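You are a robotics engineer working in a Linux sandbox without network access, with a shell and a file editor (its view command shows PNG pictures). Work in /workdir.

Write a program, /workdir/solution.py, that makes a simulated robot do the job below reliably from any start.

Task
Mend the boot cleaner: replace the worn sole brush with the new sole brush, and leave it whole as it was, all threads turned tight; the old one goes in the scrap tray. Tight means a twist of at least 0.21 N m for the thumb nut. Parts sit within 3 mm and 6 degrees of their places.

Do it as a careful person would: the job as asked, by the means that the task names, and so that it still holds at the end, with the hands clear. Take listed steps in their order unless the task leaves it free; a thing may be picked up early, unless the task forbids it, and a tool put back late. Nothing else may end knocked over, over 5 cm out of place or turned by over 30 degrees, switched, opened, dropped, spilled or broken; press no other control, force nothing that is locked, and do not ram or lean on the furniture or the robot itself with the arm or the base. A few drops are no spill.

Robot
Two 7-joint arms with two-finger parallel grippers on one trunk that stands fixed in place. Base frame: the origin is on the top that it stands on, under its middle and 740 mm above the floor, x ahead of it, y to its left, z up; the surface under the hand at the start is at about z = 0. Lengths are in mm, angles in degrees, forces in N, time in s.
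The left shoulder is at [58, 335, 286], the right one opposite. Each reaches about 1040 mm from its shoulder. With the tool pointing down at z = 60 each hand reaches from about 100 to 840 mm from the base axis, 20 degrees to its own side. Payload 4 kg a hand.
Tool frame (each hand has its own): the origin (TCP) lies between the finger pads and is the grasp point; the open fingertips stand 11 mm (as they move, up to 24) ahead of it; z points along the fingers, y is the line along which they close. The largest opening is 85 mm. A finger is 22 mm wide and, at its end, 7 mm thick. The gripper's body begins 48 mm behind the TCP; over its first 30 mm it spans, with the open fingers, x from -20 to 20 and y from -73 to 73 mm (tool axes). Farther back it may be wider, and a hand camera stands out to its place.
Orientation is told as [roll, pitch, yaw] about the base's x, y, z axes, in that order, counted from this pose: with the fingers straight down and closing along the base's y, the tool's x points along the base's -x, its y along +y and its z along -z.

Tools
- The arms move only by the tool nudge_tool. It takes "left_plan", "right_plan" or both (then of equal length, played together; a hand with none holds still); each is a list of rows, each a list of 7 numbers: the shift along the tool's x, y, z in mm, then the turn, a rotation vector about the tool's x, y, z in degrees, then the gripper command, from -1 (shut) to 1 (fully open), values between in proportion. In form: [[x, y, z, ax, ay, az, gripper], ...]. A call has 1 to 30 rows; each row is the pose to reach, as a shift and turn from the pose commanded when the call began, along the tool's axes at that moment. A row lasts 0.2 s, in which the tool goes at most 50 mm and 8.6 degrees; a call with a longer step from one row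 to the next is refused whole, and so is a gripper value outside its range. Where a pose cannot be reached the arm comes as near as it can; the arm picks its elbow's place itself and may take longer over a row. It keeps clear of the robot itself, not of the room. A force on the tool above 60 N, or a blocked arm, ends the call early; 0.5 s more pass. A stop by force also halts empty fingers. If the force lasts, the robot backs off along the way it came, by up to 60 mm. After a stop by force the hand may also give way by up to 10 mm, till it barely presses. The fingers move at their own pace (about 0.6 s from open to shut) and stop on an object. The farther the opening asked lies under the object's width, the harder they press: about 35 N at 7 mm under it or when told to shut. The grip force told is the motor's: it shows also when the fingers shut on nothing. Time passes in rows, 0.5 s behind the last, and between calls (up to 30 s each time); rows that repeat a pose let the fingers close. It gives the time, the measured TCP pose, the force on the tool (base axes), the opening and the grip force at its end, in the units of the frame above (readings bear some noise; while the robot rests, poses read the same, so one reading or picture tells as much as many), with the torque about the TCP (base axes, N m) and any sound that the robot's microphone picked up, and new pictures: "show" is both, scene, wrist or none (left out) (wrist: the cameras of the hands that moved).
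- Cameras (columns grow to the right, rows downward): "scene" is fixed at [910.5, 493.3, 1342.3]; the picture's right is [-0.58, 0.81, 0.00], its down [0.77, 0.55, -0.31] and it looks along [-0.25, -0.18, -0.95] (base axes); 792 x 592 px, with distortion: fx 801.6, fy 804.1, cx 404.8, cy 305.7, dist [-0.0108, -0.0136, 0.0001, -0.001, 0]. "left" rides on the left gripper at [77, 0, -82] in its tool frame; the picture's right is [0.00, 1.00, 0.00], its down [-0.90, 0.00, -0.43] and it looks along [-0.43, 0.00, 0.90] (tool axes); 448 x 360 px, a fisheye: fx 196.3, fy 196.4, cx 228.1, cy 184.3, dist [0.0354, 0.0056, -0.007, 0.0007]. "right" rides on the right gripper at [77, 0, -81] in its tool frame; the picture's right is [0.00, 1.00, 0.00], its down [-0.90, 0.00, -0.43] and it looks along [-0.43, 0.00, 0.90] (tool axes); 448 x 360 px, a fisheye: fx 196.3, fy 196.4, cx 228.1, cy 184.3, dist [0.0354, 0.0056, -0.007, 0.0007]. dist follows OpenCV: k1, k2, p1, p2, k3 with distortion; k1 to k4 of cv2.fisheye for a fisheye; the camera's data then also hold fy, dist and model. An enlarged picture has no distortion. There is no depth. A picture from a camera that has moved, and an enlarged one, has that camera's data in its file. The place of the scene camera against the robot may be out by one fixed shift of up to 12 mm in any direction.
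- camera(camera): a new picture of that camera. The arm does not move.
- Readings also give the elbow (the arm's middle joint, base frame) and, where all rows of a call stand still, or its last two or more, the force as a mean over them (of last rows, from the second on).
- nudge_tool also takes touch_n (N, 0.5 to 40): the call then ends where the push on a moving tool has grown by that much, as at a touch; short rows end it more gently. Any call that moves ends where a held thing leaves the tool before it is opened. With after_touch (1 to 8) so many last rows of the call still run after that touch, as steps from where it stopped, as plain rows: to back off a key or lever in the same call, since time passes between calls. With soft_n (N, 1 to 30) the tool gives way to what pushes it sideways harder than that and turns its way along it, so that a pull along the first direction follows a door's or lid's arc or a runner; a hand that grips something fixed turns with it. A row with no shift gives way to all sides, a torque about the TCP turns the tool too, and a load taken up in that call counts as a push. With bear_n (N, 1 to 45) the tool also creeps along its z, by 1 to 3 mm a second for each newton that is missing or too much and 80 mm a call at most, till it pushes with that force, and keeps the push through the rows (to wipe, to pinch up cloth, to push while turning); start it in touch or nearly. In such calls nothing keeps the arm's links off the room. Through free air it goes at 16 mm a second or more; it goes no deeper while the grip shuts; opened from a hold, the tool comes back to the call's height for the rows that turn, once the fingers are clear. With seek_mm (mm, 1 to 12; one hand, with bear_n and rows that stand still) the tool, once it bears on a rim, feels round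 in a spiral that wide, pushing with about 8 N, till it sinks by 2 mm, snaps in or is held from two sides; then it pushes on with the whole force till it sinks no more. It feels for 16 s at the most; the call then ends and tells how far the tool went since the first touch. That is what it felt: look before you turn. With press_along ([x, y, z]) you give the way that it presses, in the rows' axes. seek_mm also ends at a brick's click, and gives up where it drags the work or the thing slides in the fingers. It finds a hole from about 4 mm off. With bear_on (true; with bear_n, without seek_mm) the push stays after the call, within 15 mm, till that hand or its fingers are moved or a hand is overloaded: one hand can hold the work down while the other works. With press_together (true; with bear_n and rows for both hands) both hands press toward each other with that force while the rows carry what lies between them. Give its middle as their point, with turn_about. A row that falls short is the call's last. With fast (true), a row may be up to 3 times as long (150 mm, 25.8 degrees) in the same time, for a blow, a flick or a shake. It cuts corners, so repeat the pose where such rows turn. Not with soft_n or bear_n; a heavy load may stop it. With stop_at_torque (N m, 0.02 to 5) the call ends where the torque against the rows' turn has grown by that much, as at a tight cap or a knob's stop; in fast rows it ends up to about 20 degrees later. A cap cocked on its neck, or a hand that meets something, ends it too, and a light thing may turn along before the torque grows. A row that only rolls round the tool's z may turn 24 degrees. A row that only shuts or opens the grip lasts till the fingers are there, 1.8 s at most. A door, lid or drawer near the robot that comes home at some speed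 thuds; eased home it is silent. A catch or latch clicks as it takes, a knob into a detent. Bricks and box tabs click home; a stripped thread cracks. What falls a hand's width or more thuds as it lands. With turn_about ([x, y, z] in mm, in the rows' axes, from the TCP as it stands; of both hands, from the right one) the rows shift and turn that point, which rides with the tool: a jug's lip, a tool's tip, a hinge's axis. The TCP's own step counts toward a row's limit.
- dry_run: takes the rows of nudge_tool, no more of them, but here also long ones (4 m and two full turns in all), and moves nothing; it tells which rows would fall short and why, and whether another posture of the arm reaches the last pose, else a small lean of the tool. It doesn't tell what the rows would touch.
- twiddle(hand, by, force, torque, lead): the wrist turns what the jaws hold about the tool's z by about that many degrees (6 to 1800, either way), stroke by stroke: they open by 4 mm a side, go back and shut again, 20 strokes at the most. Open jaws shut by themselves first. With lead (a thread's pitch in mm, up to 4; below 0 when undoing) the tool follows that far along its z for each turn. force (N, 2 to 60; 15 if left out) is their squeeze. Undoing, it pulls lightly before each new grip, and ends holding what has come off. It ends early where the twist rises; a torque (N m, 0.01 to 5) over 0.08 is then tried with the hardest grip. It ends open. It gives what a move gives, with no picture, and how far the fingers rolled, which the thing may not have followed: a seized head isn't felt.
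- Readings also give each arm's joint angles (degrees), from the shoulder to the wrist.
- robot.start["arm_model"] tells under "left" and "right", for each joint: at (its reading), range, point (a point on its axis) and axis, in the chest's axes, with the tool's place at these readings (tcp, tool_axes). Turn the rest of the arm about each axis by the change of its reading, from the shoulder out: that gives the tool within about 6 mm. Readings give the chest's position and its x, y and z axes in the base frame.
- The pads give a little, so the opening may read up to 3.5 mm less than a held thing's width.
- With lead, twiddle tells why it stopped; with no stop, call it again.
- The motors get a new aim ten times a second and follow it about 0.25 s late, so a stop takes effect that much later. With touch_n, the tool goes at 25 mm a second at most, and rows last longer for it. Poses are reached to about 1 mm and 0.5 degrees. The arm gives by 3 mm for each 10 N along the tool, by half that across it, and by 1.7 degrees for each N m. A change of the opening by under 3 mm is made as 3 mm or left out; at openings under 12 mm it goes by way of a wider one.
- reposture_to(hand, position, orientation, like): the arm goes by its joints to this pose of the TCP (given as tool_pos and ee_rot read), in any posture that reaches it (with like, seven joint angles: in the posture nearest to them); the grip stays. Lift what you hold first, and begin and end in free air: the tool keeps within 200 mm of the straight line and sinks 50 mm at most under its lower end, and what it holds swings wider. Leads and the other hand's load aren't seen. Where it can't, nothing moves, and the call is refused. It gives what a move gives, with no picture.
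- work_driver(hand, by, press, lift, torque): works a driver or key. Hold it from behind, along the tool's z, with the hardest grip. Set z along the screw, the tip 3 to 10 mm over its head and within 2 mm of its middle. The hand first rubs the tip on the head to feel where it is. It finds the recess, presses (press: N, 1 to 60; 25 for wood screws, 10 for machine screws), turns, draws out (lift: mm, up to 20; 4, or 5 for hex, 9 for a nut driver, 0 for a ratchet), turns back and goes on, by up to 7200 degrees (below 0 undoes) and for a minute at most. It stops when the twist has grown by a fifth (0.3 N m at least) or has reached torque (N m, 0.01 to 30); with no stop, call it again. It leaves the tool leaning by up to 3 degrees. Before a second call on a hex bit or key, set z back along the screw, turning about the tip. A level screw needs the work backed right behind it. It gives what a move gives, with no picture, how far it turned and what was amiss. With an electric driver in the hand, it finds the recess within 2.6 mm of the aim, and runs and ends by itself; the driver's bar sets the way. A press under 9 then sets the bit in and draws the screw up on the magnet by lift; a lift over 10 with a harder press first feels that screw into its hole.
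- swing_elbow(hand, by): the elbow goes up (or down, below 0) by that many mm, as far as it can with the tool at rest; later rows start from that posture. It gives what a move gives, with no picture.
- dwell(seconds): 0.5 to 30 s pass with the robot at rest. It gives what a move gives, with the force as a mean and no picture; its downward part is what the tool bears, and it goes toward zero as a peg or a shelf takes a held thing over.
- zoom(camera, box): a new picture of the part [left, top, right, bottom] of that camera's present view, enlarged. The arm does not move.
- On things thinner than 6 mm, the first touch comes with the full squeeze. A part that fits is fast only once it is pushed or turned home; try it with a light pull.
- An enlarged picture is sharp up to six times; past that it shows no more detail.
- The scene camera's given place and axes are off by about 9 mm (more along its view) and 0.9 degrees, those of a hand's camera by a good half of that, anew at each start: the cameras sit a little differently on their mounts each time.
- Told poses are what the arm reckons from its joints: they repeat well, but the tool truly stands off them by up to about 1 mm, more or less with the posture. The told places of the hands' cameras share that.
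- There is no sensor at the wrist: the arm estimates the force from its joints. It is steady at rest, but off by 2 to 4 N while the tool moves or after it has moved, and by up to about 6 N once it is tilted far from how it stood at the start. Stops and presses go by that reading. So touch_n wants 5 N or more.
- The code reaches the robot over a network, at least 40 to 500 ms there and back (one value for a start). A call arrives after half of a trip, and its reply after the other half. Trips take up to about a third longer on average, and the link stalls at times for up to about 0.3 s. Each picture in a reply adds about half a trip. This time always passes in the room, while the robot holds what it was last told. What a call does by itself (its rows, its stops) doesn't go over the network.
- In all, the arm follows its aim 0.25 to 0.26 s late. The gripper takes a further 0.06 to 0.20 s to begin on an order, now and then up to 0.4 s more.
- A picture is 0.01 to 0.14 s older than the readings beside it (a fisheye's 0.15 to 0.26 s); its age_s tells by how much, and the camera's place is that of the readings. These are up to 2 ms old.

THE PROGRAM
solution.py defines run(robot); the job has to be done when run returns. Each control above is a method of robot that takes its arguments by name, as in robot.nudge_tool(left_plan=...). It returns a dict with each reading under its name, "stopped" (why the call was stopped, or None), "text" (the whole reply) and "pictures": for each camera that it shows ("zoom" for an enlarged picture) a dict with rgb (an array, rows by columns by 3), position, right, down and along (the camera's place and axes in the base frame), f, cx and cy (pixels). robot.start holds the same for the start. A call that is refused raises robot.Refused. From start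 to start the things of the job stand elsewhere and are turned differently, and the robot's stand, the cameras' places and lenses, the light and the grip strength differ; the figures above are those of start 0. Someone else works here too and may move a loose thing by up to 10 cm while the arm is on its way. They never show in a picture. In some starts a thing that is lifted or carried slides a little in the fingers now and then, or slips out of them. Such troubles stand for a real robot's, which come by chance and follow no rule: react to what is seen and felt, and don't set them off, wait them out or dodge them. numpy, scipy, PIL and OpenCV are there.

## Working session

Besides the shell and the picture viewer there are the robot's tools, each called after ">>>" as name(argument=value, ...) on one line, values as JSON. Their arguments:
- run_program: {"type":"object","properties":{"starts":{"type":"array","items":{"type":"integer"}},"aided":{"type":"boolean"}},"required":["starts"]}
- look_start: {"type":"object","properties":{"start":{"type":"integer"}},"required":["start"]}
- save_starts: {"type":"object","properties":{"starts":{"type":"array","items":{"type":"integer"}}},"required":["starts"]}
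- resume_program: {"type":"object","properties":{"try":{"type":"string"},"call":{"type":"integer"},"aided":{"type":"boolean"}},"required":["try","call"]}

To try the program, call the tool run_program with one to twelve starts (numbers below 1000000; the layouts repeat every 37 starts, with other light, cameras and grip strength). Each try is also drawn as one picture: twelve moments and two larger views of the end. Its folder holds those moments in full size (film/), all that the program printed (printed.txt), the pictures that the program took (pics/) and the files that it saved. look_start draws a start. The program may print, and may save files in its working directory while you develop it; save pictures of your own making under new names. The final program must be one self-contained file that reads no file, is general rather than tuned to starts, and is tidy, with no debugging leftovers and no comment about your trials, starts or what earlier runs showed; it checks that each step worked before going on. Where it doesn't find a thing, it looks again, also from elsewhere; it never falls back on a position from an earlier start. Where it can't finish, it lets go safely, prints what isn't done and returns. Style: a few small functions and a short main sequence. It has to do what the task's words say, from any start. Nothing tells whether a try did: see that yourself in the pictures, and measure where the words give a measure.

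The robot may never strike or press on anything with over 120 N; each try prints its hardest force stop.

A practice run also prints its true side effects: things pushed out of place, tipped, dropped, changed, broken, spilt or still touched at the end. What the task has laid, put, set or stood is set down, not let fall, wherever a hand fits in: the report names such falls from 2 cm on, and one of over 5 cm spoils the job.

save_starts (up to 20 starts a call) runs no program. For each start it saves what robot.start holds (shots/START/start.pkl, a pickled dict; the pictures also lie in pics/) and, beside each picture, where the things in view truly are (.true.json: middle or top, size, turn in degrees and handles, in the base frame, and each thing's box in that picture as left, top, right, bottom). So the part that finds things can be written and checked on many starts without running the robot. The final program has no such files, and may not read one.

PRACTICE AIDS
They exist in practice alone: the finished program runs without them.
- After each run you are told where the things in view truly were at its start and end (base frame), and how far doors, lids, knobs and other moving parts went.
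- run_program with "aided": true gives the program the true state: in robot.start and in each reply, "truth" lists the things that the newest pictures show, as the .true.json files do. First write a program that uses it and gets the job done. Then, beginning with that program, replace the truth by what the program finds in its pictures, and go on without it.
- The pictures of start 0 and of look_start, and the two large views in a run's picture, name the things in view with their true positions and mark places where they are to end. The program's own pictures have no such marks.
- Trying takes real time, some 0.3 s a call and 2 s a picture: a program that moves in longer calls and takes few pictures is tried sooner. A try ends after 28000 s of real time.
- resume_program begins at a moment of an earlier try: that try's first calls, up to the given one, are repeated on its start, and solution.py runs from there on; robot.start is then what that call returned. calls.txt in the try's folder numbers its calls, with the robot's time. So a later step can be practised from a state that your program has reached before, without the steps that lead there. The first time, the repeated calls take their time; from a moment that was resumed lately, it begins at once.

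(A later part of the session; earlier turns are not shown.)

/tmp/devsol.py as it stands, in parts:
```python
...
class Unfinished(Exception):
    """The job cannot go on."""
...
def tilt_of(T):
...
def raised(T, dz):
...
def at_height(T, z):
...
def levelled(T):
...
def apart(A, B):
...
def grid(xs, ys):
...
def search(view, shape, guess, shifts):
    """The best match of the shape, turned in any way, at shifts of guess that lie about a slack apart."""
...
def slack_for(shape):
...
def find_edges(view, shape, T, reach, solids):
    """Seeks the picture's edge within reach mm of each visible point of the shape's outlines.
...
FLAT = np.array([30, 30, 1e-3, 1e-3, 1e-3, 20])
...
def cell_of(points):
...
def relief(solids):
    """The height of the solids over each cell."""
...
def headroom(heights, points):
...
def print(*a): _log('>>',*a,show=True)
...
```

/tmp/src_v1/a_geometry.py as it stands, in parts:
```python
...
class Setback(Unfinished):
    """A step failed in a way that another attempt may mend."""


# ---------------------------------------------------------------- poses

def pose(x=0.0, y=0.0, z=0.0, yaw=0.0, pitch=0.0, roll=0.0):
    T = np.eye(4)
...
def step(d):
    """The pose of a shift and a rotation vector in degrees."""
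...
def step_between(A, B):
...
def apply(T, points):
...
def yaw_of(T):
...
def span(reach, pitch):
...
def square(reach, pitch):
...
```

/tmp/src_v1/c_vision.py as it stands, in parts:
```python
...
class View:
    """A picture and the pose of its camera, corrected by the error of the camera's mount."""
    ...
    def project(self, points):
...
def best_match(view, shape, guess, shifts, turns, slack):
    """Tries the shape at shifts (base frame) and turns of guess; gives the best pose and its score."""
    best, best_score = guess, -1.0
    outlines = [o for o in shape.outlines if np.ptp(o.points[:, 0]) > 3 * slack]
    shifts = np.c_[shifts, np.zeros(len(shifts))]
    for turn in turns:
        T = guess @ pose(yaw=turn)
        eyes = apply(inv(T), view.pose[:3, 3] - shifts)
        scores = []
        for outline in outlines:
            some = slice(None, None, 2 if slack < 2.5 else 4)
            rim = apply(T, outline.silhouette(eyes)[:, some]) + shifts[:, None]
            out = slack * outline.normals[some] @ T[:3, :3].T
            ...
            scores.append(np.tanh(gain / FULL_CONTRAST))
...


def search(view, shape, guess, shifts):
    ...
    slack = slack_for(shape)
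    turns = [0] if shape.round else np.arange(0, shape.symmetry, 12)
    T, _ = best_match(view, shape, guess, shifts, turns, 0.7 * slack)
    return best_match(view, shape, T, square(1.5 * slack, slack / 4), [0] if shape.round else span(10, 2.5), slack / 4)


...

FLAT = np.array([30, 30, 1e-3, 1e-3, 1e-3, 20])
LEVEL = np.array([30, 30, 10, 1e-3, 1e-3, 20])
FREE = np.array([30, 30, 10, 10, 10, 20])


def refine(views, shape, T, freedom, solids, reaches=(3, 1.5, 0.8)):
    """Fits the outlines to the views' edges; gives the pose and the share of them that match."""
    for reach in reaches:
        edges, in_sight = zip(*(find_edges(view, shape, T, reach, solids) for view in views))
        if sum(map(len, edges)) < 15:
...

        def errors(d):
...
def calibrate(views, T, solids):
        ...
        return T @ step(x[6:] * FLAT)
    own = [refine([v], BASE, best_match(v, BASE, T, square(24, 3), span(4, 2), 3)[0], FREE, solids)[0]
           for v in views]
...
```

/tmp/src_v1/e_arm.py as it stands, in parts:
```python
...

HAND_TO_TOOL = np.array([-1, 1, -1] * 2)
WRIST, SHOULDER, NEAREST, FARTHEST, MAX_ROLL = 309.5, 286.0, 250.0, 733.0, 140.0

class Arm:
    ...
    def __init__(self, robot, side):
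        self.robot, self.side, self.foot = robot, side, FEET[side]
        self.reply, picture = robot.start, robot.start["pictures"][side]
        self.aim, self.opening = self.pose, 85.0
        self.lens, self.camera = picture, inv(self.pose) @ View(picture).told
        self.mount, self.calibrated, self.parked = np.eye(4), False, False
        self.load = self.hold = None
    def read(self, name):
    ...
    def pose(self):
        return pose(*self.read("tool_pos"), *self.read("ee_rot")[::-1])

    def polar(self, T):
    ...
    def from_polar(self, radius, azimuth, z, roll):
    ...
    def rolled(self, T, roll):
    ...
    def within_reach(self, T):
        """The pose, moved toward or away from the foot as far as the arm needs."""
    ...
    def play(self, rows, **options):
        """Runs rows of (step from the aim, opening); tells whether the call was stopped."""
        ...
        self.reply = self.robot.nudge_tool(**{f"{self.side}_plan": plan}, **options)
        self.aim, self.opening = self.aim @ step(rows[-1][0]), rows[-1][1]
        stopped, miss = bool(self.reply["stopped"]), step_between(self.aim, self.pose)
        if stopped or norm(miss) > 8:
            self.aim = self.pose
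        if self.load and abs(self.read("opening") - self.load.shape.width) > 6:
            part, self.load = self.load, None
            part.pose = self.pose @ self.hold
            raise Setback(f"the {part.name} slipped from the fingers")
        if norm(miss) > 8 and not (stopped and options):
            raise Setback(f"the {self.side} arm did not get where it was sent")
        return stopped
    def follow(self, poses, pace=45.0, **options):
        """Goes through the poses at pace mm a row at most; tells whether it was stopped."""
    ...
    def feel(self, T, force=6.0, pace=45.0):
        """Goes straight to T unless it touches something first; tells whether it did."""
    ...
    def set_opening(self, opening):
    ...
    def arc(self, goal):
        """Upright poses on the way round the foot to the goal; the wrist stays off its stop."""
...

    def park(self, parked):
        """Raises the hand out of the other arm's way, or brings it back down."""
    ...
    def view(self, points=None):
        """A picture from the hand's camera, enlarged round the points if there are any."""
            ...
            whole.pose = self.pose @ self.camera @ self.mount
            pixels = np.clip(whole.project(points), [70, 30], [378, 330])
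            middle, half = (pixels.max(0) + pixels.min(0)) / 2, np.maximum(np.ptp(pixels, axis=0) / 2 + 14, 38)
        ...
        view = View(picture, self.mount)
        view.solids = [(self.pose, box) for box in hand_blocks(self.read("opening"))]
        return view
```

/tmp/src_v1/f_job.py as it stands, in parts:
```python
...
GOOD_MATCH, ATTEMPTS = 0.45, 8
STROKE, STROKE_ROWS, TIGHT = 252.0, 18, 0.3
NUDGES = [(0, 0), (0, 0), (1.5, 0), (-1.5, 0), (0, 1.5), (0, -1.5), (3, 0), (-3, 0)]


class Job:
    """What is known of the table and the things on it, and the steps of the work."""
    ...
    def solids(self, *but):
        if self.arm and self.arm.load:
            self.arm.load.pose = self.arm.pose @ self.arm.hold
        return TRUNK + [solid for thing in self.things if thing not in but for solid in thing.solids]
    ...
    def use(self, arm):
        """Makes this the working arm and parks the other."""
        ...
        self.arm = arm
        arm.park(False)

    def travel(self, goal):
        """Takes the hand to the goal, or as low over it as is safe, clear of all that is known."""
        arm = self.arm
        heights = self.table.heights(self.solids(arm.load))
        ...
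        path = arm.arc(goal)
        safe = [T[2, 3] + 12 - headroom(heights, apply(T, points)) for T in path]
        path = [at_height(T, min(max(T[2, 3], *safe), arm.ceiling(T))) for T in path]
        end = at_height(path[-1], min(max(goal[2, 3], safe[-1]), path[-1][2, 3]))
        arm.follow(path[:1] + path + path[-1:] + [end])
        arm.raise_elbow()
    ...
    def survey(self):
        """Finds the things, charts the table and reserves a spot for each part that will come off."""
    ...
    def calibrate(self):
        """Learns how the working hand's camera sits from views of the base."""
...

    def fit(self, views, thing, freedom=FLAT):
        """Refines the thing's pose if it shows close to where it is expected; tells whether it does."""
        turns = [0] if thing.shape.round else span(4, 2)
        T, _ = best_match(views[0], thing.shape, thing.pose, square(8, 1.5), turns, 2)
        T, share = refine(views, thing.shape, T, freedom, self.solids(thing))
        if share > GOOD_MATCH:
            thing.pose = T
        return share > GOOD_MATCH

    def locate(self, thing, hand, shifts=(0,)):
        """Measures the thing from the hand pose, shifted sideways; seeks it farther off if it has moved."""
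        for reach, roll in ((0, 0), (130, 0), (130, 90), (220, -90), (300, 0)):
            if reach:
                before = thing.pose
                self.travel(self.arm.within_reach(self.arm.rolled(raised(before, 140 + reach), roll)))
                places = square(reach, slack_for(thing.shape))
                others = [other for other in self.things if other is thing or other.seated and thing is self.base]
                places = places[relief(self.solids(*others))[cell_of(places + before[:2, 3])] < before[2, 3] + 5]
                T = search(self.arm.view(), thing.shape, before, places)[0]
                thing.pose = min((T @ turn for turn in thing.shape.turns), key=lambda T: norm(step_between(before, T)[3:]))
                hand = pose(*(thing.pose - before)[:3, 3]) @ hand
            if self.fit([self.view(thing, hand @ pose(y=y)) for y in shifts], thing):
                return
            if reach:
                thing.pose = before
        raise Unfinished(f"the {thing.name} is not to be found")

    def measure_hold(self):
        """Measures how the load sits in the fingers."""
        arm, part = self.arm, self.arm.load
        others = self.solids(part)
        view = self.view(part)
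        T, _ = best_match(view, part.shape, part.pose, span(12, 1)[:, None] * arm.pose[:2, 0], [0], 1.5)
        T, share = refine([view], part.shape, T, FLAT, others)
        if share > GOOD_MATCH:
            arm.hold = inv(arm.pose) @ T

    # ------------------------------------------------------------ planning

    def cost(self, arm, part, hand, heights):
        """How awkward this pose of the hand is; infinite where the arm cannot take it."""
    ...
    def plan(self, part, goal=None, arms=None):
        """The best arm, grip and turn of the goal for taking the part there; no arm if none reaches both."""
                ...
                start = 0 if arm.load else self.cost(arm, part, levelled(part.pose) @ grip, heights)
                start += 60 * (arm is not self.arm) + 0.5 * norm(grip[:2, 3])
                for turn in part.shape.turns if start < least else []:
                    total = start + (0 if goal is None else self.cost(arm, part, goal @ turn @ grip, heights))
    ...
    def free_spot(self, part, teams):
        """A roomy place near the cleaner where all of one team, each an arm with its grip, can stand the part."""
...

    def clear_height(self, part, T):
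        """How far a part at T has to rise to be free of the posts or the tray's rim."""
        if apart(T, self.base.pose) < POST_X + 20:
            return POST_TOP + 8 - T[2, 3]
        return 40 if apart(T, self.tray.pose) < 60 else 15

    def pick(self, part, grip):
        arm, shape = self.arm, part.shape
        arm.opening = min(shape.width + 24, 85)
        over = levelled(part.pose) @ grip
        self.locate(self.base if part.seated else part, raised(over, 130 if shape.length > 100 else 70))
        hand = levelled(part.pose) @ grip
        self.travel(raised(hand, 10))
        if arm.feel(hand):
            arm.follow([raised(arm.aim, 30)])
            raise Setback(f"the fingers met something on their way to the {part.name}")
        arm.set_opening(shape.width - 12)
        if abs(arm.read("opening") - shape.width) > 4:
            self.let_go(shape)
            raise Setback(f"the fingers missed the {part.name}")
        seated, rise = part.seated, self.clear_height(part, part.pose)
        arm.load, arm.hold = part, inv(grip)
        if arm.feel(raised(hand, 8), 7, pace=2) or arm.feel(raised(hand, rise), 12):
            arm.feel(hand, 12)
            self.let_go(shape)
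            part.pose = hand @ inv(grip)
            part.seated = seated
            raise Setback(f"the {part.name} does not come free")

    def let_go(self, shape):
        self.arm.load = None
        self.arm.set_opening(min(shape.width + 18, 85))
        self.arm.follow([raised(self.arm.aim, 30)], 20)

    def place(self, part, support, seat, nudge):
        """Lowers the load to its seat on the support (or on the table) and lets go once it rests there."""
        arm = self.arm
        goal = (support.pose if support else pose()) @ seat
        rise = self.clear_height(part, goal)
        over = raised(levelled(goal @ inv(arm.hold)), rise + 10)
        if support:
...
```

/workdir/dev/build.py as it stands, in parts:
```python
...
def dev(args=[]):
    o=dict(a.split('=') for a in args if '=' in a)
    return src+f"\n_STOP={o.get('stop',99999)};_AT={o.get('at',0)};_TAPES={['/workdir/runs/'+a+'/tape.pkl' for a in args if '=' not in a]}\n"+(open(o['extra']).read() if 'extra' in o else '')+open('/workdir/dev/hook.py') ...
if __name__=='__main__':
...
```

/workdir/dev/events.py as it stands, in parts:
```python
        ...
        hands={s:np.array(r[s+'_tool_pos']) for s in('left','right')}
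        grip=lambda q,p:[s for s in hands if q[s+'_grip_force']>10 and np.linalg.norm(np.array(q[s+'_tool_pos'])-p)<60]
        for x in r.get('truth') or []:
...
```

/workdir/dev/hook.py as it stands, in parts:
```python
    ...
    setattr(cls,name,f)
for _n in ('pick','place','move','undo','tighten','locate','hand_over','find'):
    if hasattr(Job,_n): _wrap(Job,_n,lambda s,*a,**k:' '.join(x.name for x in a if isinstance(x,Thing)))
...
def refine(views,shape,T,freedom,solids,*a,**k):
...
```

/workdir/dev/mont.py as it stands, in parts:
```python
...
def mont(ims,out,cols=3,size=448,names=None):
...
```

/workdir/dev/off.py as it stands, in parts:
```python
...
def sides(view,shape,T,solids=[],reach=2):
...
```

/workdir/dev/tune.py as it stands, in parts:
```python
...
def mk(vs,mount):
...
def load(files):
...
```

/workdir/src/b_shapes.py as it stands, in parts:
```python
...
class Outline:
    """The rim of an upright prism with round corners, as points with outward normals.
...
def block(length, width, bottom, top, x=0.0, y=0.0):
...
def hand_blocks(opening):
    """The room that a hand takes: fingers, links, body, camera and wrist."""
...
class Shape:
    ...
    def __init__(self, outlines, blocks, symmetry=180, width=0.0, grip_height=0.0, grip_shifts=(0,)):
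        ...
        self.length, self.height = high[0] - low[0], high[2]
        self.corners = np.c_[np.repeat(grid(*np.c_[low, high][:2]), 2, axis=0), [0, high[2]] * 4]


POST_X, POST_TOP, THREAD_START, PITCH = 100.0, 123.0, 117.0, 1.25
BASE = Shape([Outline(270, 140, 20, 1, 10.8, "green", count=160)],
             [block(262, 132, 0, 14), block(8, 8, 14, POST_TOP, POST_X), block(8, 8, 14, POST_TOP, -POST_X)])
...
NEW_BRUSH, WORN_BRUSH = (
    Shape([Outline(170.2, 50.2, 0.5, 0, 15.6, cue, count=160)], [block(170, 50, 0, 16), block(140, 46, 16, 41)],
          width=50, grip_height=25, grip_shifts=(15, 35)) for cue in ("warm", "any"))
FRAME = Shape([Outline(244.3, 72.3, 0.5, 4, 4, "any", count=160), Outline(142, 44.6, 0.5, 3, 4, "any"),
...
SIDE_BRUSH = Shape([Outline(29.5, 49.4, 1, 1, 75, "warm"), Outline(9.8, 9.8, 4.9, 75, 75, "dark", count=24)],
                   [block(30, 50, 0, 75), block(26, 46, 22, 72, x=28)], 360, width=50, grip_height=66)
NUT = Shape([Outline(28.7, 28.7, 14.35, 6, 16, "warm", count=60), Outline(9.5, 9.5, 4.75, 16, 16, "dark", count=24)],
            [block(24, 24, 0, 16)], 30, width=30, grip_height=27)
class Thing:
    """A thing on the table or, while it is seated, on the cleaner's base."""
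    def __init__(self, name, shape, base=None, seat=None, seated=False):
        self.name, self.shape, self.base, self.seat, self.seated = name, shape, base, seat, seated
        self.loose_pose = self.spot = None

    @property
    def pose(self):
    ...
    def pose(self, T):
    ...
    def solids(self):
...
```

```bash
cd /workdir; python3 - <<'E'
s=open('dev/events.py').read()
s=s.replace("np.linalg.norm(np.array(q[s+'_tool_pos'])-p)<60]","np.linalg.norm(np.array(q[s+'_tool_pos'])-p)<60 and abs(q[s+'_opening']-x['size'][1])<4 and not (x['name']=='worn sole brush' and p[2]<30 and 0)]")
open('dev/events.py','w').write(s)

s=open('src/b_shapes.py').read()
s=s.replace('''[Outline(170.2, 50.2, 0.5, 0, 15.6, cue, count=160)], [block(170, 50, 0, 16), block(140, 46, 16, 41)],
          width=50, grip_height=25, grip_shifts=(15, 35))''','''[Outline(170.2, 50.2, 0.5, 0, 15.6, cue, count=280)], [block(170, 50, 0, 16), block(140, 46, 16, 41)],
          width=50, grip_height=25, grip_shifts=(15, 28))''')
s=s.replace('Outline(28.7, 28.7, 14.35, 6, 16, "warm", count=60), Outline(9.5, 9.5, 4.75, 16, 16,','Outline(28.7, 28.7, 14.35, 5.7, 16, "warm", count=60), Outline(9.5, 9.5, 4.75, 16.3, 16.3,')
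s=s.replace('''        self.loose_pose = self.spot = None
''','''        self.loose_pose, self.spot, self.misses = None, None, 0
''')
open('src/b_shapes.py','w').write(s)

s=open('src/c_vision.py').read()
s=s.replace('''    """Tries the shape at shifts (base frame) and turns of guess; gives the best pose and its score."""''','''    """Tries the shape at shifts (base frame) and turns (own frame) of guess; gives the best pose and its score."""''')
s=s.replace('''    shifts = np.c_[shifts, np.zeros(len(shifts))]
    for turn in turns:
        T = guess @ pose(yaw=turn)
''','''    shifts = np.pad(shifts, [(0, 0), (0, 3 - shifts.shape[1])])
    for turn in turns:
        T = guess @ turn
''')
s=s.replace('''    turns = [0] if shape.round else np.arange(0, shape.symmetry, 12)
    T, _ = best_match(view, shape, guess, shifts, turns, 0.7 * slack)
    return best_match(view, shape, T, square(1.5 * slack, slack / 4), [0] if shape.round else span(10, 2.5), slack / 4)
''','''    T, _ = best_match(view, shape, guess, shifts, shape.yaws(shape.symmetry / 2, 12), 0.7 * slack)
    return best_match(view, shape, T, square(1.5 * slack, slack / 4), shape.yaws(10, 2.5), slack / 4)
''')
s=s.replace('square(24, 3), span(4, 2), 3)','square(24, 3), BASE.yaws(4, 2), 3)')
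s=s.replace('''FLAT = np.array([30, 30, 1e-3, 1e-3, 1e-3, 20])
LEVEL = np.array([30, 30, 10, 1e-3, 1e-3, 20])
FREE = np.array([30, 30, 10, 10, 10, 20])
''','''FLAT = np.array([30, 30, 0, 0, 0, 20])
LEVEL = np.array([30, 30, 10, 0, 0, 20])
HELD = np.array([30, 30, 10, 0, 10, 20])
FREE = np.array([30, 30, 10, 10, 10, 20])
''')
s=s.replace('''    for reach in reaches:
        edges, in_sight''','''    freedom = freedom * [1, 1, 1, 1, 1, not shape.round]
    for reach in reaches:
        edges, in_sight''')
open('src/c_vision.py','w').write(s)

s=open('src/b_shapes.py').read()
s=s.replace('''[0, high[2]] * 4]
''','''[0, high[2]] * 4]

    def yaws(self, reach, pitch):
        return [pose(yaw=yaw) for yaw in span(0 if self.round else reach, pitch)]
''')
open('src/b_shapes.py','w').write(s)

s=open('src/e_arm.py').read()
s=s.replace('''HAND_TO_TOOL = np.array([-1, 1, -1] * 2)
''','''HAND_TO_TOOL, CAMERA_PLACE = np.array([-1, 1, -1] * 2), [-77, 0, 81.7]
''')
s=s.replace('''        self.reply, picture = robot.start, robot.start["pictures"][side]
        self.aim, self.opening = self.pose, 85.0
        self.lens, self.camera = picture, inv(self.pose) @ View(picture).told
''','''        self.reply, self.lens, self.bias = robot.start, robot.start["pictures"][side], np.zeros(3)
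        self.bias = self.lens["position"] - apply(self.pose, CAMERA_PLACE)
        self.aim, self.opening, self.camera = self.pose, 85.0, inv(self.pose) @ View(self.lens).told
''')
s=s.replace('''        return pose(*self.read("tool_pos"), *self.read("ee_rot")[::-1])
''','''        """The hand's measured pose, shifted to agree with the places told of its camera."""
        return pose(*(self.read("tool_pos") + self.bias), *self.read("ee_rot")[::-1])
''')
s=s.replace('''        self.aim, self.opening = self.aim @ step(rows[-1][0]), rows[-1][1]
        stopped, miss = bool(self.reply["stopped"]), step_between(self.aim, self.pose)
        if stopped or norm(miss) > 8:
            self.aim = self.pose
''','''        stopped, steps = bool(self.reply["stopped"]), np.array([np.zeros(6)] + [d for d, _ in rows])
        ends = np.linspace(steps[:-1], steps[1:], 400).reshape(-1, 6) if stopped else steps[-1:]
        misses = norm(ends - step_between(self.aim, self.pose), axis=1)
        astray = misses.min() > 8
        self.aim, self.opening = self.pose if astray else self.aim @ step(ends[misses.argmin()]), rows[-1][1]
''')
s=s.replace('''            part, self.load = self.load, None
            part.pose = self.pose @ self.hold
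            raise Setback(f"the {part.name} slipped from the fingers")
        if norm(miss) > 8 and not (stopped and options):
''','''            part, self.load = self.load, None
            part.pose = self.aim @ self.hold
            raise Slip(f"the {part.name} slipped from the fingers")
        if astray or stopped and not options:
''')
s=s.replace('''    def park(self, parked):''','''    def unwind(self):
        """Takes the arm to its plain posture at the pose where it stands."""
        try:
            self.reply = self.robot.reposture_to(
                hand=self.side, position=[*map(float, self.aim[:3, 3] - self.bias)],
                orientation=[0.0, 0.0, float(yaw_of(self.aim))], like=[0, 20, 0, 55, 0, 105, 0])
            self.aim = self.pose
        except self.robot.Refused:
            print(f"the {self.side} arm keeps its posture")

    def park(self, parked):''')
s=s.replace('np.clip(whole.project(points), [70, 30], [378, 330])','np.clip(whole.project(points), [70, 14], [378, 330])')
s=s.replace('''        view.solids = [(self.pose, box) for box in hand_blocks(self.read("opening"))]
''','''        self.aim = pose(*((view.told @ inv(self.camera)) - self.aim)[:3, 3]) @ self.aim
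        view.solids = [(self.aim, box) for box in hand_blocks(self.read("opening"))]
''')
open('src/e_arm.py','w').write(s)

s=open('src/a_geometry.py').read()
s=s.replace('''    """A step failed in a way that another attempt may mend."""
''','''    """A step failed in a way that another attempt may mend."""


class Slip(Setback):
    """The load has left the fingers."""
''')
open('src/a_geometry.py','w').write(s)
E
grep -n "astray\|stopped" src/e_arm.py; grep -h "The call was stopped\|stopped in" runs/0*/log.txt | sed 's/.*stopped in row [0-9]* ([a-z ]*): //' | cut -c1-150 | sort | uniq -c; grep -h "leaves\|left the tool\|slipped" runs/00*/printed.txt | head -5 | cut -c1-400; grep -h -i "twiddle" runs/00*/printed.txt | head -8 | cut -c1-500
```

```text
59:        """Runs rows of (step from the aim, opening); tells whether the call was stopped."""
62:        stopped, steps = bool(self.reply["stopped"]), np.array([np.zeros(6)] + [d for d, _ in rows])
63:        ends = np.linspace(steps[:-1], steps[1:], 400).reshape(-1, 6) if stopped else steps[-1:]
65:        astray = misses.min() > 8
66:        self.aim, self.opening = self.pose if astray else self.aim @ step(ends[misses.argmin()]), rows[-1][1]
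71:        if astray or stopped and not options:
73:        return stopped
76:        """Goes through the poses at pace mm a row at most; tells whether it was stopped."""
     91 the force on the tool changed by as much as was asked; the commanded pose now lies on the row's line, as far along as the tool got"]
line t113.0 p[380.6, 300.7, 160.7] r[0.0, -0.1, -77.2] err[ -0.6  -0.2 -14.6   0.   -0.1   0.1] F[-0.1, -1.2, -0.2] Tz-0.15 o19.8/0.1 q3,7 100.2,-43.8 ['stopped in row 1 (left hand): the held thing left the tool; the commanded pose is now the measured one']
line t290.8 p[619.6, 61.5, 70.9] r[-0.2, -0.2, -149.6] err[-0.4 -1.5 42.9 -0.2 -0.2  0.4] F[-1.0, 0.5, 0.0] Tz-0.14 o60.5/0.1 q3,7 64.0,-24.9 ['heard: thud', 'stopped in row 3 (left hand): the held thing left the tool; the commanded pose is now the measured one']
twiddle t 34.3 p [381.4, 299.5, 119.1] r [-0.1, 0.1, 170.4] F [1.8, 0.3, -0.2] T [0.02, 0.14, 0.0] o 74.8 0.0 q [-6.9, 20.2, -15.4, 124.5, 9.1, 36.3, -5.3] STOP it turns too hard, or the strokes slip, at about 1.99 N m
twiddle t 68.0 p [381.3, 300.0, 137.2] r [0.0, 0.2, 55.5] F [1.7, -0.8, -0.9] T [0.06, 0.17, -0.07] o 44.7 0.0 q [61.5, 51.7, 96.2, 125.1, -54.5, 73.5, -175.1]  
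twiddle t 139.1 p [381.3, 300.3, 140.5] r [-0.3, 0.1, 55.3] F [1.1, 0.6, -0.8] T [-0.06, 0.23, -0.05] o 44.7 0.0 q [61.8, 51.0, 96.6, 125.1, -54.1, 73.3, -175.2]  
twiddle t 211.7 p [381.6, 300.2, 142.2] r [0.3, -0.2, 55.3] F [1.1, -0.1, 0.8] T [-0.06, 0.16, -0.07] o 44.7 0.0 q [62.2, 52.5, 97.9, 124.6, -54.0, 74.9, -175.1]  
twiddle t 237.2 p [381.6, 299.9, 147.6] r [0.0, -0.1, 40.1] F [1.0, 0.0, -1.6] T [0.0, 0.17, -0.05] o 29.6 34.4 q [62.8, 44.5, 92.0, 124.2, -49.2, 67.5, -166.3] STOP it has come off its thread and is still held
```

```bash
cd /workdir; python3 - <<'E'
s=open('src/e_arm.py').read()
a=s.index('        stopped, steps = bool(');b=s.index('        if self.load and abs(')
s=s[:a]+'''        stopped, steps = self.reply["stopped"] or "", np.array([np.zeros(6)] + [d for d, _ in rows])
        touched = "row's line" in stopped
        ends = np.linspace(steps[:-1], steps[1:], 400).reshape(-1, 6) if touched else steps[-1:]
        misses = norm(ends - step_between(self.aim, self.pose), axis=1)
        astray = misses.min() > 8 or stopped and not touched
        self.aim, self.opening = self.pose if astray else self.aim @ step(ends[misses.argmin()]), rows[-1][1]
'''+s[b:]
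s=s.replace('''        if astray or stopped and not options:
            raise Setback(f"the {self.side} arm did not get where it was sent")
        return stopped
''','''        if astray:
            raise Setback(f"the {self.side} arm did not get where it was sent")
        return touched
''')
s=s.replace('tells whether the call was stopped."""','tells whether a touch or a twist ended them."""')
open('src/e_arm.py','w').write(s)

s=open('src/f_job.py').read()
def sub(old,new):
    global s
    assert old in s, old
    s=s.replace(old,new)
def between(a,b,new):
    global s
    i=s.index(a); j=s.index(b,i) if b else len(s)
    s=s[:i]+new+s[j:]
sub('''NUDGES = [(0, 0), (0, 0), (1.5, 0), (-1.5, 0), (0, 1.5), (0, -1.5), (3, 0), (-3, 0)]
''','')
sub("self.arm.load.pose = self.arm.pose @ self.arm.hold","self.arm.load.pose = self.arm.aim @ self.arm.hold")
sub('''        arm.park(False)
''','''        arm.park(False)
        if abs(arm.read("joint angles")[2]) > 70 and not arm.load:
            self.travel(arm.from_polar(480, 0, 420, 0))
            arm.unwind()
''')
sub("T[2, 3] + 12 - headroom(heights, apply(T, points))","T[2, 3] + 15 - headroom(heights, apply(T, points))")
sub("arm.follow(path[:1] + path + path[-1:] + [end])","arm.follow(path[:1] + path + path[-1:] + [end] * 3)")
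between('    def fit(self','    # ------------------------------------------------------------ planning','''    def fit(self, views, thing, freedom=FLAT):
        """Refines the thing's pose if it shows close to where it is expected; tells whether it does."""
        T, _ = best_match(views[0], thing.shape, thing.pose, square(8, 1.5), thing.shape.yaws(4, 2), 2)
        T, share = refine(views, thing.shape, T, freedom, self.solids(thing))
        if share > GOOD_MATCH:
            thing.pose = T
        return share > GOOD_MATCH

    def locate(self, thing, hand, shifts=(0,)):
        """Measures the thing from the hand pose, shifted sideways; seeks it farther off if it has moved."""
        for reach, roll in ((0, 0), (130, 0), (130, 90), (220, -90), (300, 0)):
            if reach:
                before = thing.pose
                self.travel(self.arm.within_reach(self.arm.rolled(raised(before, 140 + reach), roll)))
                places = square(reach, slack_for(thing.shape))
                others = [other for other in self.things if other is thing or other.seated and thing is self.base]
                places = places[relief(self.solids(*others))[cell_of(places + before[:2, 3])] < before[2, 3] + 5]
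                T = search(self.arm.view(), thing.shape, before, places)[0]
                thing.pose = min((T @ turn for turn in thing.shape.turns), key=lambda T: norm(step_between(before, T)[3:]))
                hand = pose(*(thing.pose - before)[:3, 3]) @ hand
            if self.fit([self.view(thing, hand @ pose(y=y)) for y in shifts], thing):
                return
            if reach:
                thing.pose = before
        raise Unfinished(f"the {thing.name} is not to be found")

    def measure_hold(self):
        """Measures how the load sits in the fingers: it may have slid along the pads or pivoted between them."""
        arm, part = self.arm, self.arm.load
        shape, others, view = part.shape, self.solids(part), self.view(part)
        slides = grid(span(8, 1), span(9, 1.5) - 5) @ arm.aim[:3, [0, 2]].T
        pivots = [inv(arm.hold) @ pose(pitch=pitch) @ arm.hold for pitch in span(0 if shape.round else 10, 2)]
        T, _ = best_match(view, shape, arm.aim @ arm.hold, slides, pivots, 1)
        T, share = refine([view], shape, T, HELD, others)
        if tilt_of(T) < 180 / max(shape.length, shape.height):
            T, share = refine([view], shape, levelled(T), LEVEL, others)
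        if share > GOOD_MATCH:
            arm.hold = inv(arm.aim) @ T

''')
sub('''                start += 60 * (arm is not self.arm) + 0.5 * norm(grip[:2, 3])
''','''                start += 60 * (arm is not self.arm) + norm(grip[:2, 3]) + 25 * (part.shape is SIDE_BRUSH) * (grip[0, 0] < 0)
''')
between('    def clear_height(',None,'''    def clear_height(self, part, T):
        """How far a part at T has to rise to be free of the posts or the tray's rim."""
        if apart(T, self.base.pose) < POST_X + 20:
            return POST_TOP + 12 - T[2, 3]
        return 40 if apart(T, self.tray.pose) < 60 else 15

    def pick(self, part, grip):
        arm, shape = self.arm, part.shape
        arm.opening = min(shape.width + 24, 85)
        over = levelled(part.pose) @ grip
        self.locate(self.base if part.seated else part, raised(over, 130 if shape.length > 100 else 70))
        hand = levelled(part.pose) @ grip
        self.travel(raised(hand, 10))
        if arm.feel(hand):
            arm.follow([raised(arm.aim, 30)])
            raise Setback(f"the fingers met something on their way to the {part.name}")
        arm.set_opening(shape.width - 12)
        if abs(arm.read("opening") - shape.width) > 4:
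            self.let_go(shape)
            raise Setback(f"the fingers missed the {part.name}")
        seated, rise = part.seated, self.clear_height(part, part.pose)
        arm.load, arm.hold = part, inv(grip)
        if arm.feel(raised(hand, 8), 7, pace=2) or arm.feel(raised(hand, rise), 12):
            arm.feel(hand, 12)
            self.let_go(shape)
            part.pose, part.seated = hand @ inv(grip), seated
            raise Setback(f"the {part.name} does not come free")

    def let_go(self, shape):
        self.arm.load = None
        self.arm.set_opening(min(shape.width + 18, 85))
        self.arm.follow([raised(self.arm.aim, 30)], 20)

    def lower(self, hand, ledges, sway):
        """Feels its way down to the hand pose, circling by sway mm at the heights of ledges; tells whether it touched."""
        arm = self.arm
        for ledge in ledges if sway else []:
            circles = [raised(hand, ledge + 2 - i / 4) @ pose(yaw=60 * i) @ pose(sway, yaw=-60 * i) for i in range(19)]
            if arm.feel(raised(hand, ledge + 2)) or arm.follow(circles + [raised(hand, ledge - 3)], touch_n=8):
                return True
        return arm.feel(raised(hand, 3)) or arm.feel(raised(hand, -5), pace=1.5)

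    def place(self, part, support, seat):
        """Lowers the load to its seat on the support (or on the table) and lets go once it rests there."""
        arm, fitted = self.arm, support is self.base
        goal = (support.pose if support else pose()) @ seat
        rise = self.clear_height(part, goal)
        if support:
            self.locate(support, raised(levelled(goal @ inv(arm.hold)), rise + 10), (100, -100) if fitted else (80,))
            goal = support.pose @ seat
        self.travel(raised(levelled(goal @ inv(arm.hold)), rise if support else 90))
        self.measure_hold()
        hand = goal @ inv(arm.hold)
        arm.follow([raised(hand, max(rise, arm.aim[2, 3] - hand[2, 3]))] * 2)
        ledges = [z - goal[2, 3] for z in ([POCKET_TOP] if part is self.new else [POST_TOP, SHOULDER_TOP]) if z > goal[2, 3]]
        touched = self.lower(hand, ledges, fitted * min(part.misses, 3) * 0.7)
        if fitted:
            self.measure_hold()
        error = np.abs(apply(arm.aim @ arm.hold, part.shape.corners) - apply(goal, part.shape.corners))[:, 2].max()
        if not touched or error > (3 if fitted else 12):
            part.misses += fitted
            arm.feel(raised(hand, rise), 15)
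            raise Setback(f"the {part.name} did not come down on its place")
        self.let_go(part.shape)
        part.pose, part.seated = goal, fitted

    def retrieve(self, part):
        """Works out where a part that slipped has come to rest: back on its seat or on the table."""
        self.arm.follow([raised(self.arm.aim, 60)])
        fall, seat = levelled(part.pose), self.base.pose @ part.seat
        part.pose, part.seated = at_height(fall, 0), apart(fall, seat) < 6

    def persist(self, work, part, *places):
        """Does a piece of work on the part, again after each setback."""
        for _ in range(ATTEMPTS):
            try:
                return work(part, *places)
            except Setback as setback:
                print(f"{setback}; trying again")
                if isinstance(setback, Slip):
                    self.retrieve(part)
        raise Unfinished(f"the {part.name} could not be brought to its place")

    def move(self, part, support, seat):
        """Takes the part to its seat on the support (or on the table), by way of the table if no arm reaches both."""
        goal = (support.pose if support else pose()) @ seat
        arm, grip, turn = self.plan(part, goal, [self.arm] if self.arm.load else None)
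        if arm is None:
            self.hand_over(part, goal)
            arm, grip, turn = self.plan(part, goal)
        if arm is None:
            raise Unfinished(f"the {part.name} is out of reach")
        self.use(arm)
        if not arm.calibrated:
            self.calibrate()
        if not arm.load:
            self.pick(part, grip)
        self.place(part, support, seat @ turn)

    def hand_over(self, part, goal):
        """Stands the part where the arm that reaches the goal can take it."""
        giver = self.plan(part, None, [self.arm] if self.arm.load else None)
        start, part.pose = (part.pose, part.seated), goal
        taker = self.plan(part)
        part.pose, part.seated = start
        if giver[0] is None or taker[0] is None:
            raise Unfinished(f"the {part.name} is out of reach")
        self.move(part, None, self.free_spot(part, [[giver[:2], (taker[0], giver[1])]]))

    # ------------------------------------------------------------ the nuts

    def reach_nut(self, nut, roll):
        """Puts open fingers round the nut on its post, with the wrist rolled for a stroke."""
        arm = self.plan(nut)[0]
        if arm is None:
            raise Unfinished("a thumb nut is out of reach")
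        self.use(arm)
        if not arm.calibrated:
            self.calibrate()
        arm.opening = NUT.width + 14
        self.locate(self.base, arm.rolled(raised(nut.pose, 100), 0))
        hand = arm.rolled(nut.pose @ NUT.grips[0], roll)
        self.travel(raised(hand, 10))
        if arm.feel(hand):
            raise Setback("the fingers met something on their way to the thumb nut")

    def stroke(self, nut, turn, press=0.0):
        """Turns the nut by turn degrees, following its thread, and rolls the open hand back; tells whether it bound."""
        arm, start, rise = self.arm, self.arm.aim, PITCH * turn / 360
        share = np.linspace(0, 1, STROKE_ROWS + 1)
        rows = [(np.array([0, 0, rise * s - press * (s > 0), 0, 0, turn * s]), NUT.width - 12) for s in share]
        bound = arm.play(rows, **({"stop_at_torque": 0.15} if turn < 0 else {}))
        if abs(arm.read("opening") - NUT.width) > 4:
            raise Setback("the thumb nut is not between the fingers")
        if bound:
            arm.set_opening(NUT.width + 14)
            return True
        arm.play([(np.array([0, 0, press * (s > 0), 0, 0, -turn * s]), NUT.width + 14) for s in share])
        arm.aim, nut.seat = raised(start, rise), raised(nut.seat, rise)
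        return False

    def take_off(self, nut):
        """Undoes the nut and lays it on its spot."""
        if nut.seated:
            self.reach_nut(nut, -STROKE / 2)
            while nut.seat[2, 3] < THREAD_START + 0.5:
                self.stroke(nut, STROKE)
            nut.seat = at_height(nut.seat, THREAD_START)
            self.let_go(NUT)
        self.move(nut, None, nut.spot)

    def put_on(self, nut):
        """Sets the nut on its post and turns it tight."""
        if not nut.seated:
            self.move(nut, self.base, nut.seat)
        self.reach_nut(nut, STROKE / 2)
        while nut.seat[2, 3] > SHOULDER_TOP + 1.5 and not self.stroke(nut, -STROKE, press=1.0):
            pass
        arm = self.arm
        arm.follow(arm.arc(arm.rolled(arm.aim, 0)))
        for _ in range(3):
            arm.reply = self.robot.twiddle(hand=arm.side, by=720, torque=TIGHT, lead=PITCH)
            arm.aim = arm.pose
            if arm.reply["stopped"]:
                break
        self.let_go(NUT)


def run(robot):
    job = Job(robot)
    try:
        job.survey()
        for nut in job.nuts:
            job.persist(job.take_off, nut)
        for part in (*job.sides, job.frame):
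            job.persist(job.move, part, None, part.spot)
        job.persist(job.move, job.worn, job.tray, pose(z=4))
        for part in (job.new, job.frame, *job.sides[::-1]):
            job.persist(job.move, part, job.base, part.seat)
        for nut in job.nuts[::-1]:
            job.persist(job.put_on, nut)
    except Unfinished as reason:
        print(f"Not done: {reason}.")
''')
open('src/f_job.py','w').write(s)
s=open('src/b_shapes.py').read()
sub("POST_X, POST_TOP, THREAD_START, PITCH = 100.0, 123.0, 117.0, 1.25","POST_X, POST_TOP, THREAD_START, SHOULDER_TOP, POCKET_TOP, PITCH = 100.0, 123.0, 117.0, 109.0, 19.0, 1.25")
open('src/b_shapes.py','w').write(s)
s=open('dev/hook.py').read()
sub("'move','undo','tighten',","'move','take_off','put_on','retrieve',")
open('dev/hook.py','w').write(s)
E
cat > /tmp/t17.py <<'E'
exec(open('/workdir/dev/tune.py').read().split("if __name__")[0])
import time
S=load(['/tmp/set10.pkl']); np.set_printoptions(precision=1)
class A: pass
for key in sys.argv[1:]:
  for d,r in S.items():
    k=0
    for f in r['fits']:
        if f['key']!=key or not f['held'] or f['G'] is None or (k>0 and not f['tilt']) or k>2: continue
        k+=1; shape=globals()[key]; views=mk(f['views'],r['mount'][f['side']]); G=f['G']; H=f['hand']
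        if shape.round: G=pose(*G[:3,3],yaw_of(H))
        g=min(shape.grips+[x@pose(7*np.sign(x[0,3]*x[0,0])) for x in shape.grips if abs(x[0,3])>20],key=lambda g:norm(step_between(H@inv(g),G)))
        job=A(); job.arm=arm=A(); arm.load=Thing('x',shape); arm.aim=H; arm.hold=inv(g); job.solids=lambda *a:f['solids']; job.view=lambda p:views[0]
        t=time.time(); h=arm.hold; Job.measure_hold(job)
        print(d[4:],f['n'],key[:5],'tilt',f['tilt'],'FAIL' if h is arm.hold else '',step_between(G,H@arm.hold),'vs nominal',step_between(H@h,H@arm.hold)[:3],round(time.time()-t,2))
E
python3 /tmp/t17.py FRAME NEW_BRUSH SIDE_BRUSH NUT WORN_BRUSH
```

```text
start2 146 FRAME tilt 0  [ 1.   0.5  0.2 -0.   0.  -0.6] vs nominal [ 1.5  1.3 -2.4] 0.1
start2 229 FRAME tilt 1  [-0.5 -0.1  0.9 -0.   0.  -0.3] vs nominal [ 2.4 -1.  -0.1] 0.1
start0 135 FRAME tilt 0  [-0.3  0.1  1.1 -0.   0.   1.1] vs nominal [ 0.9 -0.6 -0.4] 0.11
start0 254 FRAME tilt 5  [ 0.2  0.6 11.5  0.2 -4.9  0.8] vs nominal [-1.4 -0.2  0. ] 0.08
start0 263 FRAME tilt 3  [ 0.4 -0.4  7.2 -0.  -2.9  1.1] vs nominal [-1.8 -0.2 -0.4] 0.08
start1 137 FRAME tilt 0  [ 1.  -0.6 -0.2  0.   0.   0.3] vs nominal [-0.3  0.3  1.1] 0.1
start1 224 FRAME tilt 5  [-1.7 -1.3 12.   0.1  5.2 -0.4] vs nominal [-0.6 -0.4  0. ] 0.08
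start1 278 FRAME tilt 1  [-1.2 -1.3  2.8 -0.2  1.1  0.2] vs nominal [-0.  -1.1  0.2] 0.08
start9 136 FRAME tilt 0  [ 0.4  0.1  0.7 -0.   0.  -1.1] vs nominal [ 1.  -0.3  0.8] 0.1
start9 245 FRAME tilt 1  [ 0.6 -0.5  3.6 -0.1  1.8 -0.8] vs nominal [0.3 0.4 0.1] 0.08
start9 254 FRAME tilt 2  [ 0.7 -0.2  4.2 -0.   2.4 -0.7] vs nominal [0.2 0.5 0.1] 0.08
start37 136 FRAME tilt 0  [-0.8 -1.8 -0.4  0.  -0.   0.3] vs nominal [ 0.6 -1.3 -5.6] 0.1
start18 154 FRAME tilt 0  [ 1.5 -0.9  1.2  0.   0.  -0.1] vs nominal [ 0.5  0.6 -5.3] 0.1
start2 193 NEW_B tilt 0  [-1.4 -0.5  3.9  0.1  2.3 -0. ] vs nominal [-1.1 -1.   3.1] 0.06
start0 179 NEW_B tilt 0  [-1.7 -1.6  2.4  0.1  2.  -0. ] vs nominal [-1.5 -1.5  2.3] 0.07
start1 187 NEW_B tilt 0  [-0.7 -2.   2.6 -0.1  1.9  0.2] vs nominal [ 0.6 -1.1  3.8] 0.06
start1 197 NEW_B tilt 1  [-2.6 -0.8  4.9 -0.1  2.2  0.2] vs nominal [-0.5 -0.7  5. ] 0.06
start9 171 NEW_B tilt 0  [ 0.9 -0.3  2.1 -0.2  1.7 -1.2] vs nominal [-1.5  0.   2.5] 0.06
start9 180 NEW_B tilt 1  [ 0.4  0.4  4.4  0.1  3.2 -1. ] vs nominal [-1.9  0.3  3.4] 0.06
start9 189 NEW_B tilt 1  [ 0.6  0.1  5.3 -0.3  3.2 -1. ] vs nominal [-1.7  0.   4. ] 0.06
start2 115 SIDE_ tilt 3  [-3.2  0.1  4.4  0.   0.  -0.5] vs nominal [-5.5  0.5  0.9] 0.06
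start0 107 SIDE_ tilt 0  [ 1.   0.3  0.1  0.  -0.   0.5] vs nominal [-2.  -0.   0.6] 0.06
start1 109 SIDE_ tilt 0  [-1.2 -0.8 -1.   0.  -0.   0.6] vs nominal [-1.9 -0.8 -0.7] 0.06
start9 108 SIDE_ tilt 0  [ 0.1  0.3 -0.2 -0.   0.  -0.6] vs nominal [-2.1  0.3 -0.8] 0.06
start37 108 SIDE_ tilt 0  [ 0.   2.3 -0.5  0.  -0.   0.6] vs nominal [-4.3  0.4 -1.6] 0.06
start18 121 SIDE_ tilt 0  [-2.1 -0.4 -0.2  0.   0.  -0.7] vs nominal [-2.1 -0.7 -1.7] 0.06
start2 57 NUT tilt 0  [-0.8  0.3 -0.6 -0.   0.   0. ] vs nominal [-1.6  0.8 -2.1] 0.04
start0 52 NUT tilt 0  [-0.  -0.5  0.6  0.   0.   0. ] vs nominal [ 1.2 -0.7 -0.3] 0.04
start1 54 NUT tilt 0  [ 0.3  0.2 -1.   0.   0.   0. ] vs nominal [ 0.4  0.6 -1. ] 0.04
start9 53 NUT tilt 0  [-1.7 -0.1  0.1 -0.  -0.  -0. ] vs nominal [-1.8  0.2 -1.5] 0.04
start37 53 NUT tilt 0  [ 0.5 -1.5 -1.4 -0.   0.   0. ] vs nominal [ 1.5 -1.  -2.5] 0.04
start18 54 NUT tilt 0  [-1.3 -0.7 -0.1  0.   0.  -0. ] vs nominal [-2.7  0.1 -0.3] 0.04
start2 163 WORN_ tilt 4  [ 0.1 -0.3  1.6 -0.2  2.1  0.3] vs nominal [ 1.1 -0.7 -5.8] 0.06
start0 151 WORN_ tilt 0  [-0.8  0.2 -0.3 -0.1  1.3  1.8] vs nominal [ 0.1  0.2 -0.8] 0.07
start1 153 WORN_ tilt 1  [ 9.1  0.8 -7.   0.3  4.5  0.8] vs nominal [ 7.6  1.9 -7. ] 0.07
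start9 152 WORN_ tilt 0  [ 2.4 -1.9  2.4  0.  -1.5  1.3] vs nominal [ 2.7 -1.2  2.3] 0.06
```

```bash
cd /workdir; python3 - <<'E'
s=open('src/f_job.py').read()
a=s.index('        slides = grid(span(8, 1)');b=s.index('    # ------------------------------------------------------------ planning')
s=s[:a]+'''        slides, T = grid(span(8, 1), span(9, 1.5) - 5) @ arm.aim[:3, [0, 2]].T, arm.aim @ arm.hold
        upright = at_height(levelled(T), arm.aim[2, 3] + inv(inv(arm.hold))[2, 3])
        pivots = [inv(arm.hold) @ pose(pitch=pitch) @ arm.hold for pitch in span(10, 2)]
        fits = [refine([view], shape, best_match(view, shape, levelled(T), slides, [pose()], 1)[0], LEVEL, others),
                refine([view], shape, best_match(view, shape, T, slides, pivots, 1)[0], HELD, others)]
        T, share = fits[int(fits[1][1] > fits[0][1] + 0.1)]
        self.fits=fits
        if share > GOOD_MATCH:
            arm.hold = inv(arm.aim) @ T

'''+s[b:]
s=s.replace('''        upright = at_height(levelled(T), arm.aim[2, 3] + inv(inv(arm.hold))[2, 3])
''','')
open('src/f_job.py','w').write(s)
E
sed -i "s/,'vs nominal'.*/,[(round(tilt_of(T),1).item(),round(s,2).__float__()) for T,s in job.fits])/; s/(k>0 and not f\['tilt'\]) or k>2/(k>1 and not f['tilt']) or k>2/" /tmp/t17.py; python3 /tmp/t17.py FRAME NEW_BRUSH SIDE_BRUSH WORN_BRUSH
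```

```text
start2 146 FRAME tilt 0  [ 1.2  0.6  0.3 -0.3  0.4 -0.6] [(0.0, 0.87), (0.5, 0.99)]
start2 211 FRAME tilt 0  [ 0.1 -0.   0.5 -0.   0.  -0.3] [(0.0, 0.94), (0.2, 0.94)]
start2 229 FRAME tilt 1  [-0.5 -0.1  0.9 -0.   0.  -0.3] [(0.0, 0.94), (0.3, 0.95)]
start0 135 FRAME tilt 0  [-0.3  0.1  1.2 -0.   0.   1.1] [(0.0, 0.92), (0.2, 0.91)]
start0 236 FRAME tilt 0  [-0.8  0.2  0.6 -0.  -0.   1.2] [(0.0, 0.92), (0.1, 0.93)]
start0 254 FRAME tilt 5  [ 0.2  0.6 11.5  0.2 -4.9  0.8] [(0.0, 0.41), (4.9, 0.99)]
start1 137 FRAME tilt 0  [ 1.  -0.6 -0.2 -0.   0.   0.3] [(0.0, 0.99), (0.2, 1.0)]
start1 215 FRAME tilt 0  [-0.5 -1.2 -0.5 -0.  -0.   0.3] [(0.0, 0.99), (0.3, 1.0)]
start1 224 FRAME tilt 5  [-1.7 -1.3 12.   0.1  5.2 -0.4] [(0.0, 0.45), (5.2, 0.99)]
start9 136 FRAME tilt 0  [ 0.4  0.1  0.7 -0.   0.  -1.1] [(0.0, 0.89), (0.3, 0.91)]
start9 236 FRAME tilt 0  [ 0.3 -0.1  0.1  0.  -0.  -1.1] [(0.0, 0.88), (0.2, 0.92)]
start9 245 FRAME tilt 1  [ 0.6 -0.5  3.6 -0.1  1.8 -0.8] [(0.0, 0.64), (1.8, 0.92)]
start37 136 FRAME tilt 0  [-0.8 -1.8 -0.4  0.  -0.   0.3] [(0.0, 0.96), (0.1, 0.96)]
start37 142 FRAME tilt 0  [-0.6 -1.3 -0.2 -0.   0.   0.4] [(0.0, 0.97), (0.1, 0.97)]
start18 154 FRAME tilt 0  [ 1.5 -0.9  1.2  0.   0.  -0.1] [(0.0, 0.99), (0.4, 0.96)]
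start18 160 FRAME tilt 0  [ 0.7 -0.5  0.6  0.   0.  -0.1] [(0.0, 0.97), (0.1, 0.96)]
start2 193 NEW_B tilt 0  [-0.9 -0.5  0.6  0.   0.  -0.1] [(0.0, 1.0), (2.3, 1.0)]
start0 179 NEW_B tilt 0  [-1.7 -1.6  2.4  0.1  2.  -0. ] [(0.0, 0.81), (2.0, 1.0)]
start0 200 NEW_B tilt 0  [ 0.2  0.7  1.3 -0.  -0.   0.9] [(0.0, 1.0), (1.8, 1.0)]
start1 187 NEW_B tilt 0  [-1.5 -1.2  2.8 -0.   0.   0.2] [(0.0, 0.88), (1.9, 0.95)]
start1 197 NEW_B tilt 1  [-3.  -0.4  3.9 -0.   0.   0.2] [(0.0, 0.85), (2.2, 0.85)]
start9 171 NEW_B tilt 0  [ 1.3 -0.4 -0.2  0.   0.  -1.2] [(0.0, 1.0), (1.7, 1.0)]
start9 180 NEW_B tilt 1  [ 1.1  0.4 -0.1 -0.   0.  -1. ] [(0.0, 1.0), (3.2, 1.0)]
start9 189 NEW_B tilt 1  [ 1.3  0.   0.8  0.   0.  -0.9] [(0.0, 1.0), (3.2, 1.0)]
start2 115 SIDE_ tilt 3  [-2.7 -0.2  2.2  0.3  2.3 -0.4] [(0.0, 0.56), (2.4, 0.76)]
start2 131 SIDE_ tilt 0  [ 1.   0.1 -0.3  0.   0.   0.7] [(0.0, 0.63), (0.2, 0.65)]
start0 107 SIDE_ tilt 0  [ 1.   0.3  0.1  0.  -0.   0.4] [(0.0, 0.99), (0.1, 0.99)]
start0 121 SIDE_ tilt 0  [-0.7 -0.4  0.1  0.  -0.   1.2] [(0.0, 0.85), (0.3, 0.85)]
start1 109 SIDE_ tilt 0  [-1.2 -0.8 -1.   0.   0.   0.6] [(0.0, 0.99), (0.7, 0.97)]
start1 123 SIDE_ tilt 0  [ 0.9  0.5 -0.9  0.  -0.   0.2] [(0.0, 0.87), (0.5, 0.87)]
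start9 108 SIDE_ tilt 0  [ 0.1  0.3 -0.2 -0.   0.  -0.6] [(0.0, 0.88), (0.5, 0.88)]
start9 122 SIDE_ tilt 0  [ 1.2 -0.1 -0.6  0.  -0.  -1.2] [(0.0, 0.79), (0.4, 0.79)]
start37 108 SIDE_ tilt 0  [ 0.1  2.3 -0.5  0.  -0.   0.6] [(0.0, 1.0), (0.5, 1.0)]
start37 122 SIDE_ tilt 0  [ 0.4 -1.6 -0.6 -0.   0.   1. ] [(0.0, 0.89), (0.2, 0.88)]
start18 121 SIDE_ tilt 0  [-2.1 -0.4 -0.2  0.   0.  -0.7] [(0.0, 0.99), (1.2, 0.99)]
start18 139 SIDE_ tilt 0  [ 0.9 -0.3 -0.   0.  -0.   0.4] [(0.0, 0.51), (0.3, 0.51)]
start2 163 WORN_ tilt 4  [ 0.6 -0.4 -1.6 -0.  -0.   0.4] [(0.0, 0.98), (2.1, 0.92)]
start0 151 WORN_ tilt 0  [-0.4  0.1  1.6  0.  -0.   1.7] [(0.0, 0.92), (1.3, 0.95)]
start1 153 WORN_ tilt 1  [ 9.1  0.8 -7.   0.3  4.5  0.8] [(0.0, 0.38), (4.5, 0.49)]
start9 152 WORN_ tilt 0  [ 2.1 -2.   4.5  0.   0.   1.3] [(0.0, 0.91), (1.5, 0.91)]
```

```bash
cd /workdir; cat > /tmp/t18.py <<'E'
exec(open('/tmp/t17.py').read().split("for key in")[0])
ims,names=[],[]
for d,n in (('010_start0',179),('010_start1',187),('010_start1',197),('010_start9',180)):
    r=S[d]; f=[f for f in r['fits'] if f['n']==n][0]; shape=NEW_BRUSH; views=mk(f['views'],r['mount'][f['side']]); G=f['G']; H=f['hand']
    g=min(shape.grips+[x@pose(7*np.sign(x[0,3]*x[0,0])) for x in shape.grips if abs(x[0,3])>20],key=lambda g:norm(step_between(H@inv(g),G)))
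    job=A(); job.arm=arm=A(); arm.load=Thing('x',shape); arm.aim=H; arm.hold=inv(g); job.solids=lambda *a:f['solids']; job.view=lambda p:views[0]
    Job.measure_hold(job); T=job.fits[0][0]; v=views[0]
    E,_=find_edges(v,shape,T,1.5,f['solids']); im=cv2.resize(v.lens['rgb'][:,:,::-1].copy(),None,fx=3,fy=3,interpolation=cv2.INTER_CUBIC)
    for e in E:
        cv2.circle(im,tuple(np.int32(e[3:5]*3+1.5)),2,(0,255,0),-1); cv2.circle(im,tuple(np.int32(v.project(apply(T,e[:3]))*3+1.5)),2,(255,0,255),-1)
    ims.append(im[:560,390:950]); names.append(f'{d} {n}')
mont(ims,'/tmp/m.png',4,480,names)
E
python3 /tmp/t18.py
```

```text
(no output)
```

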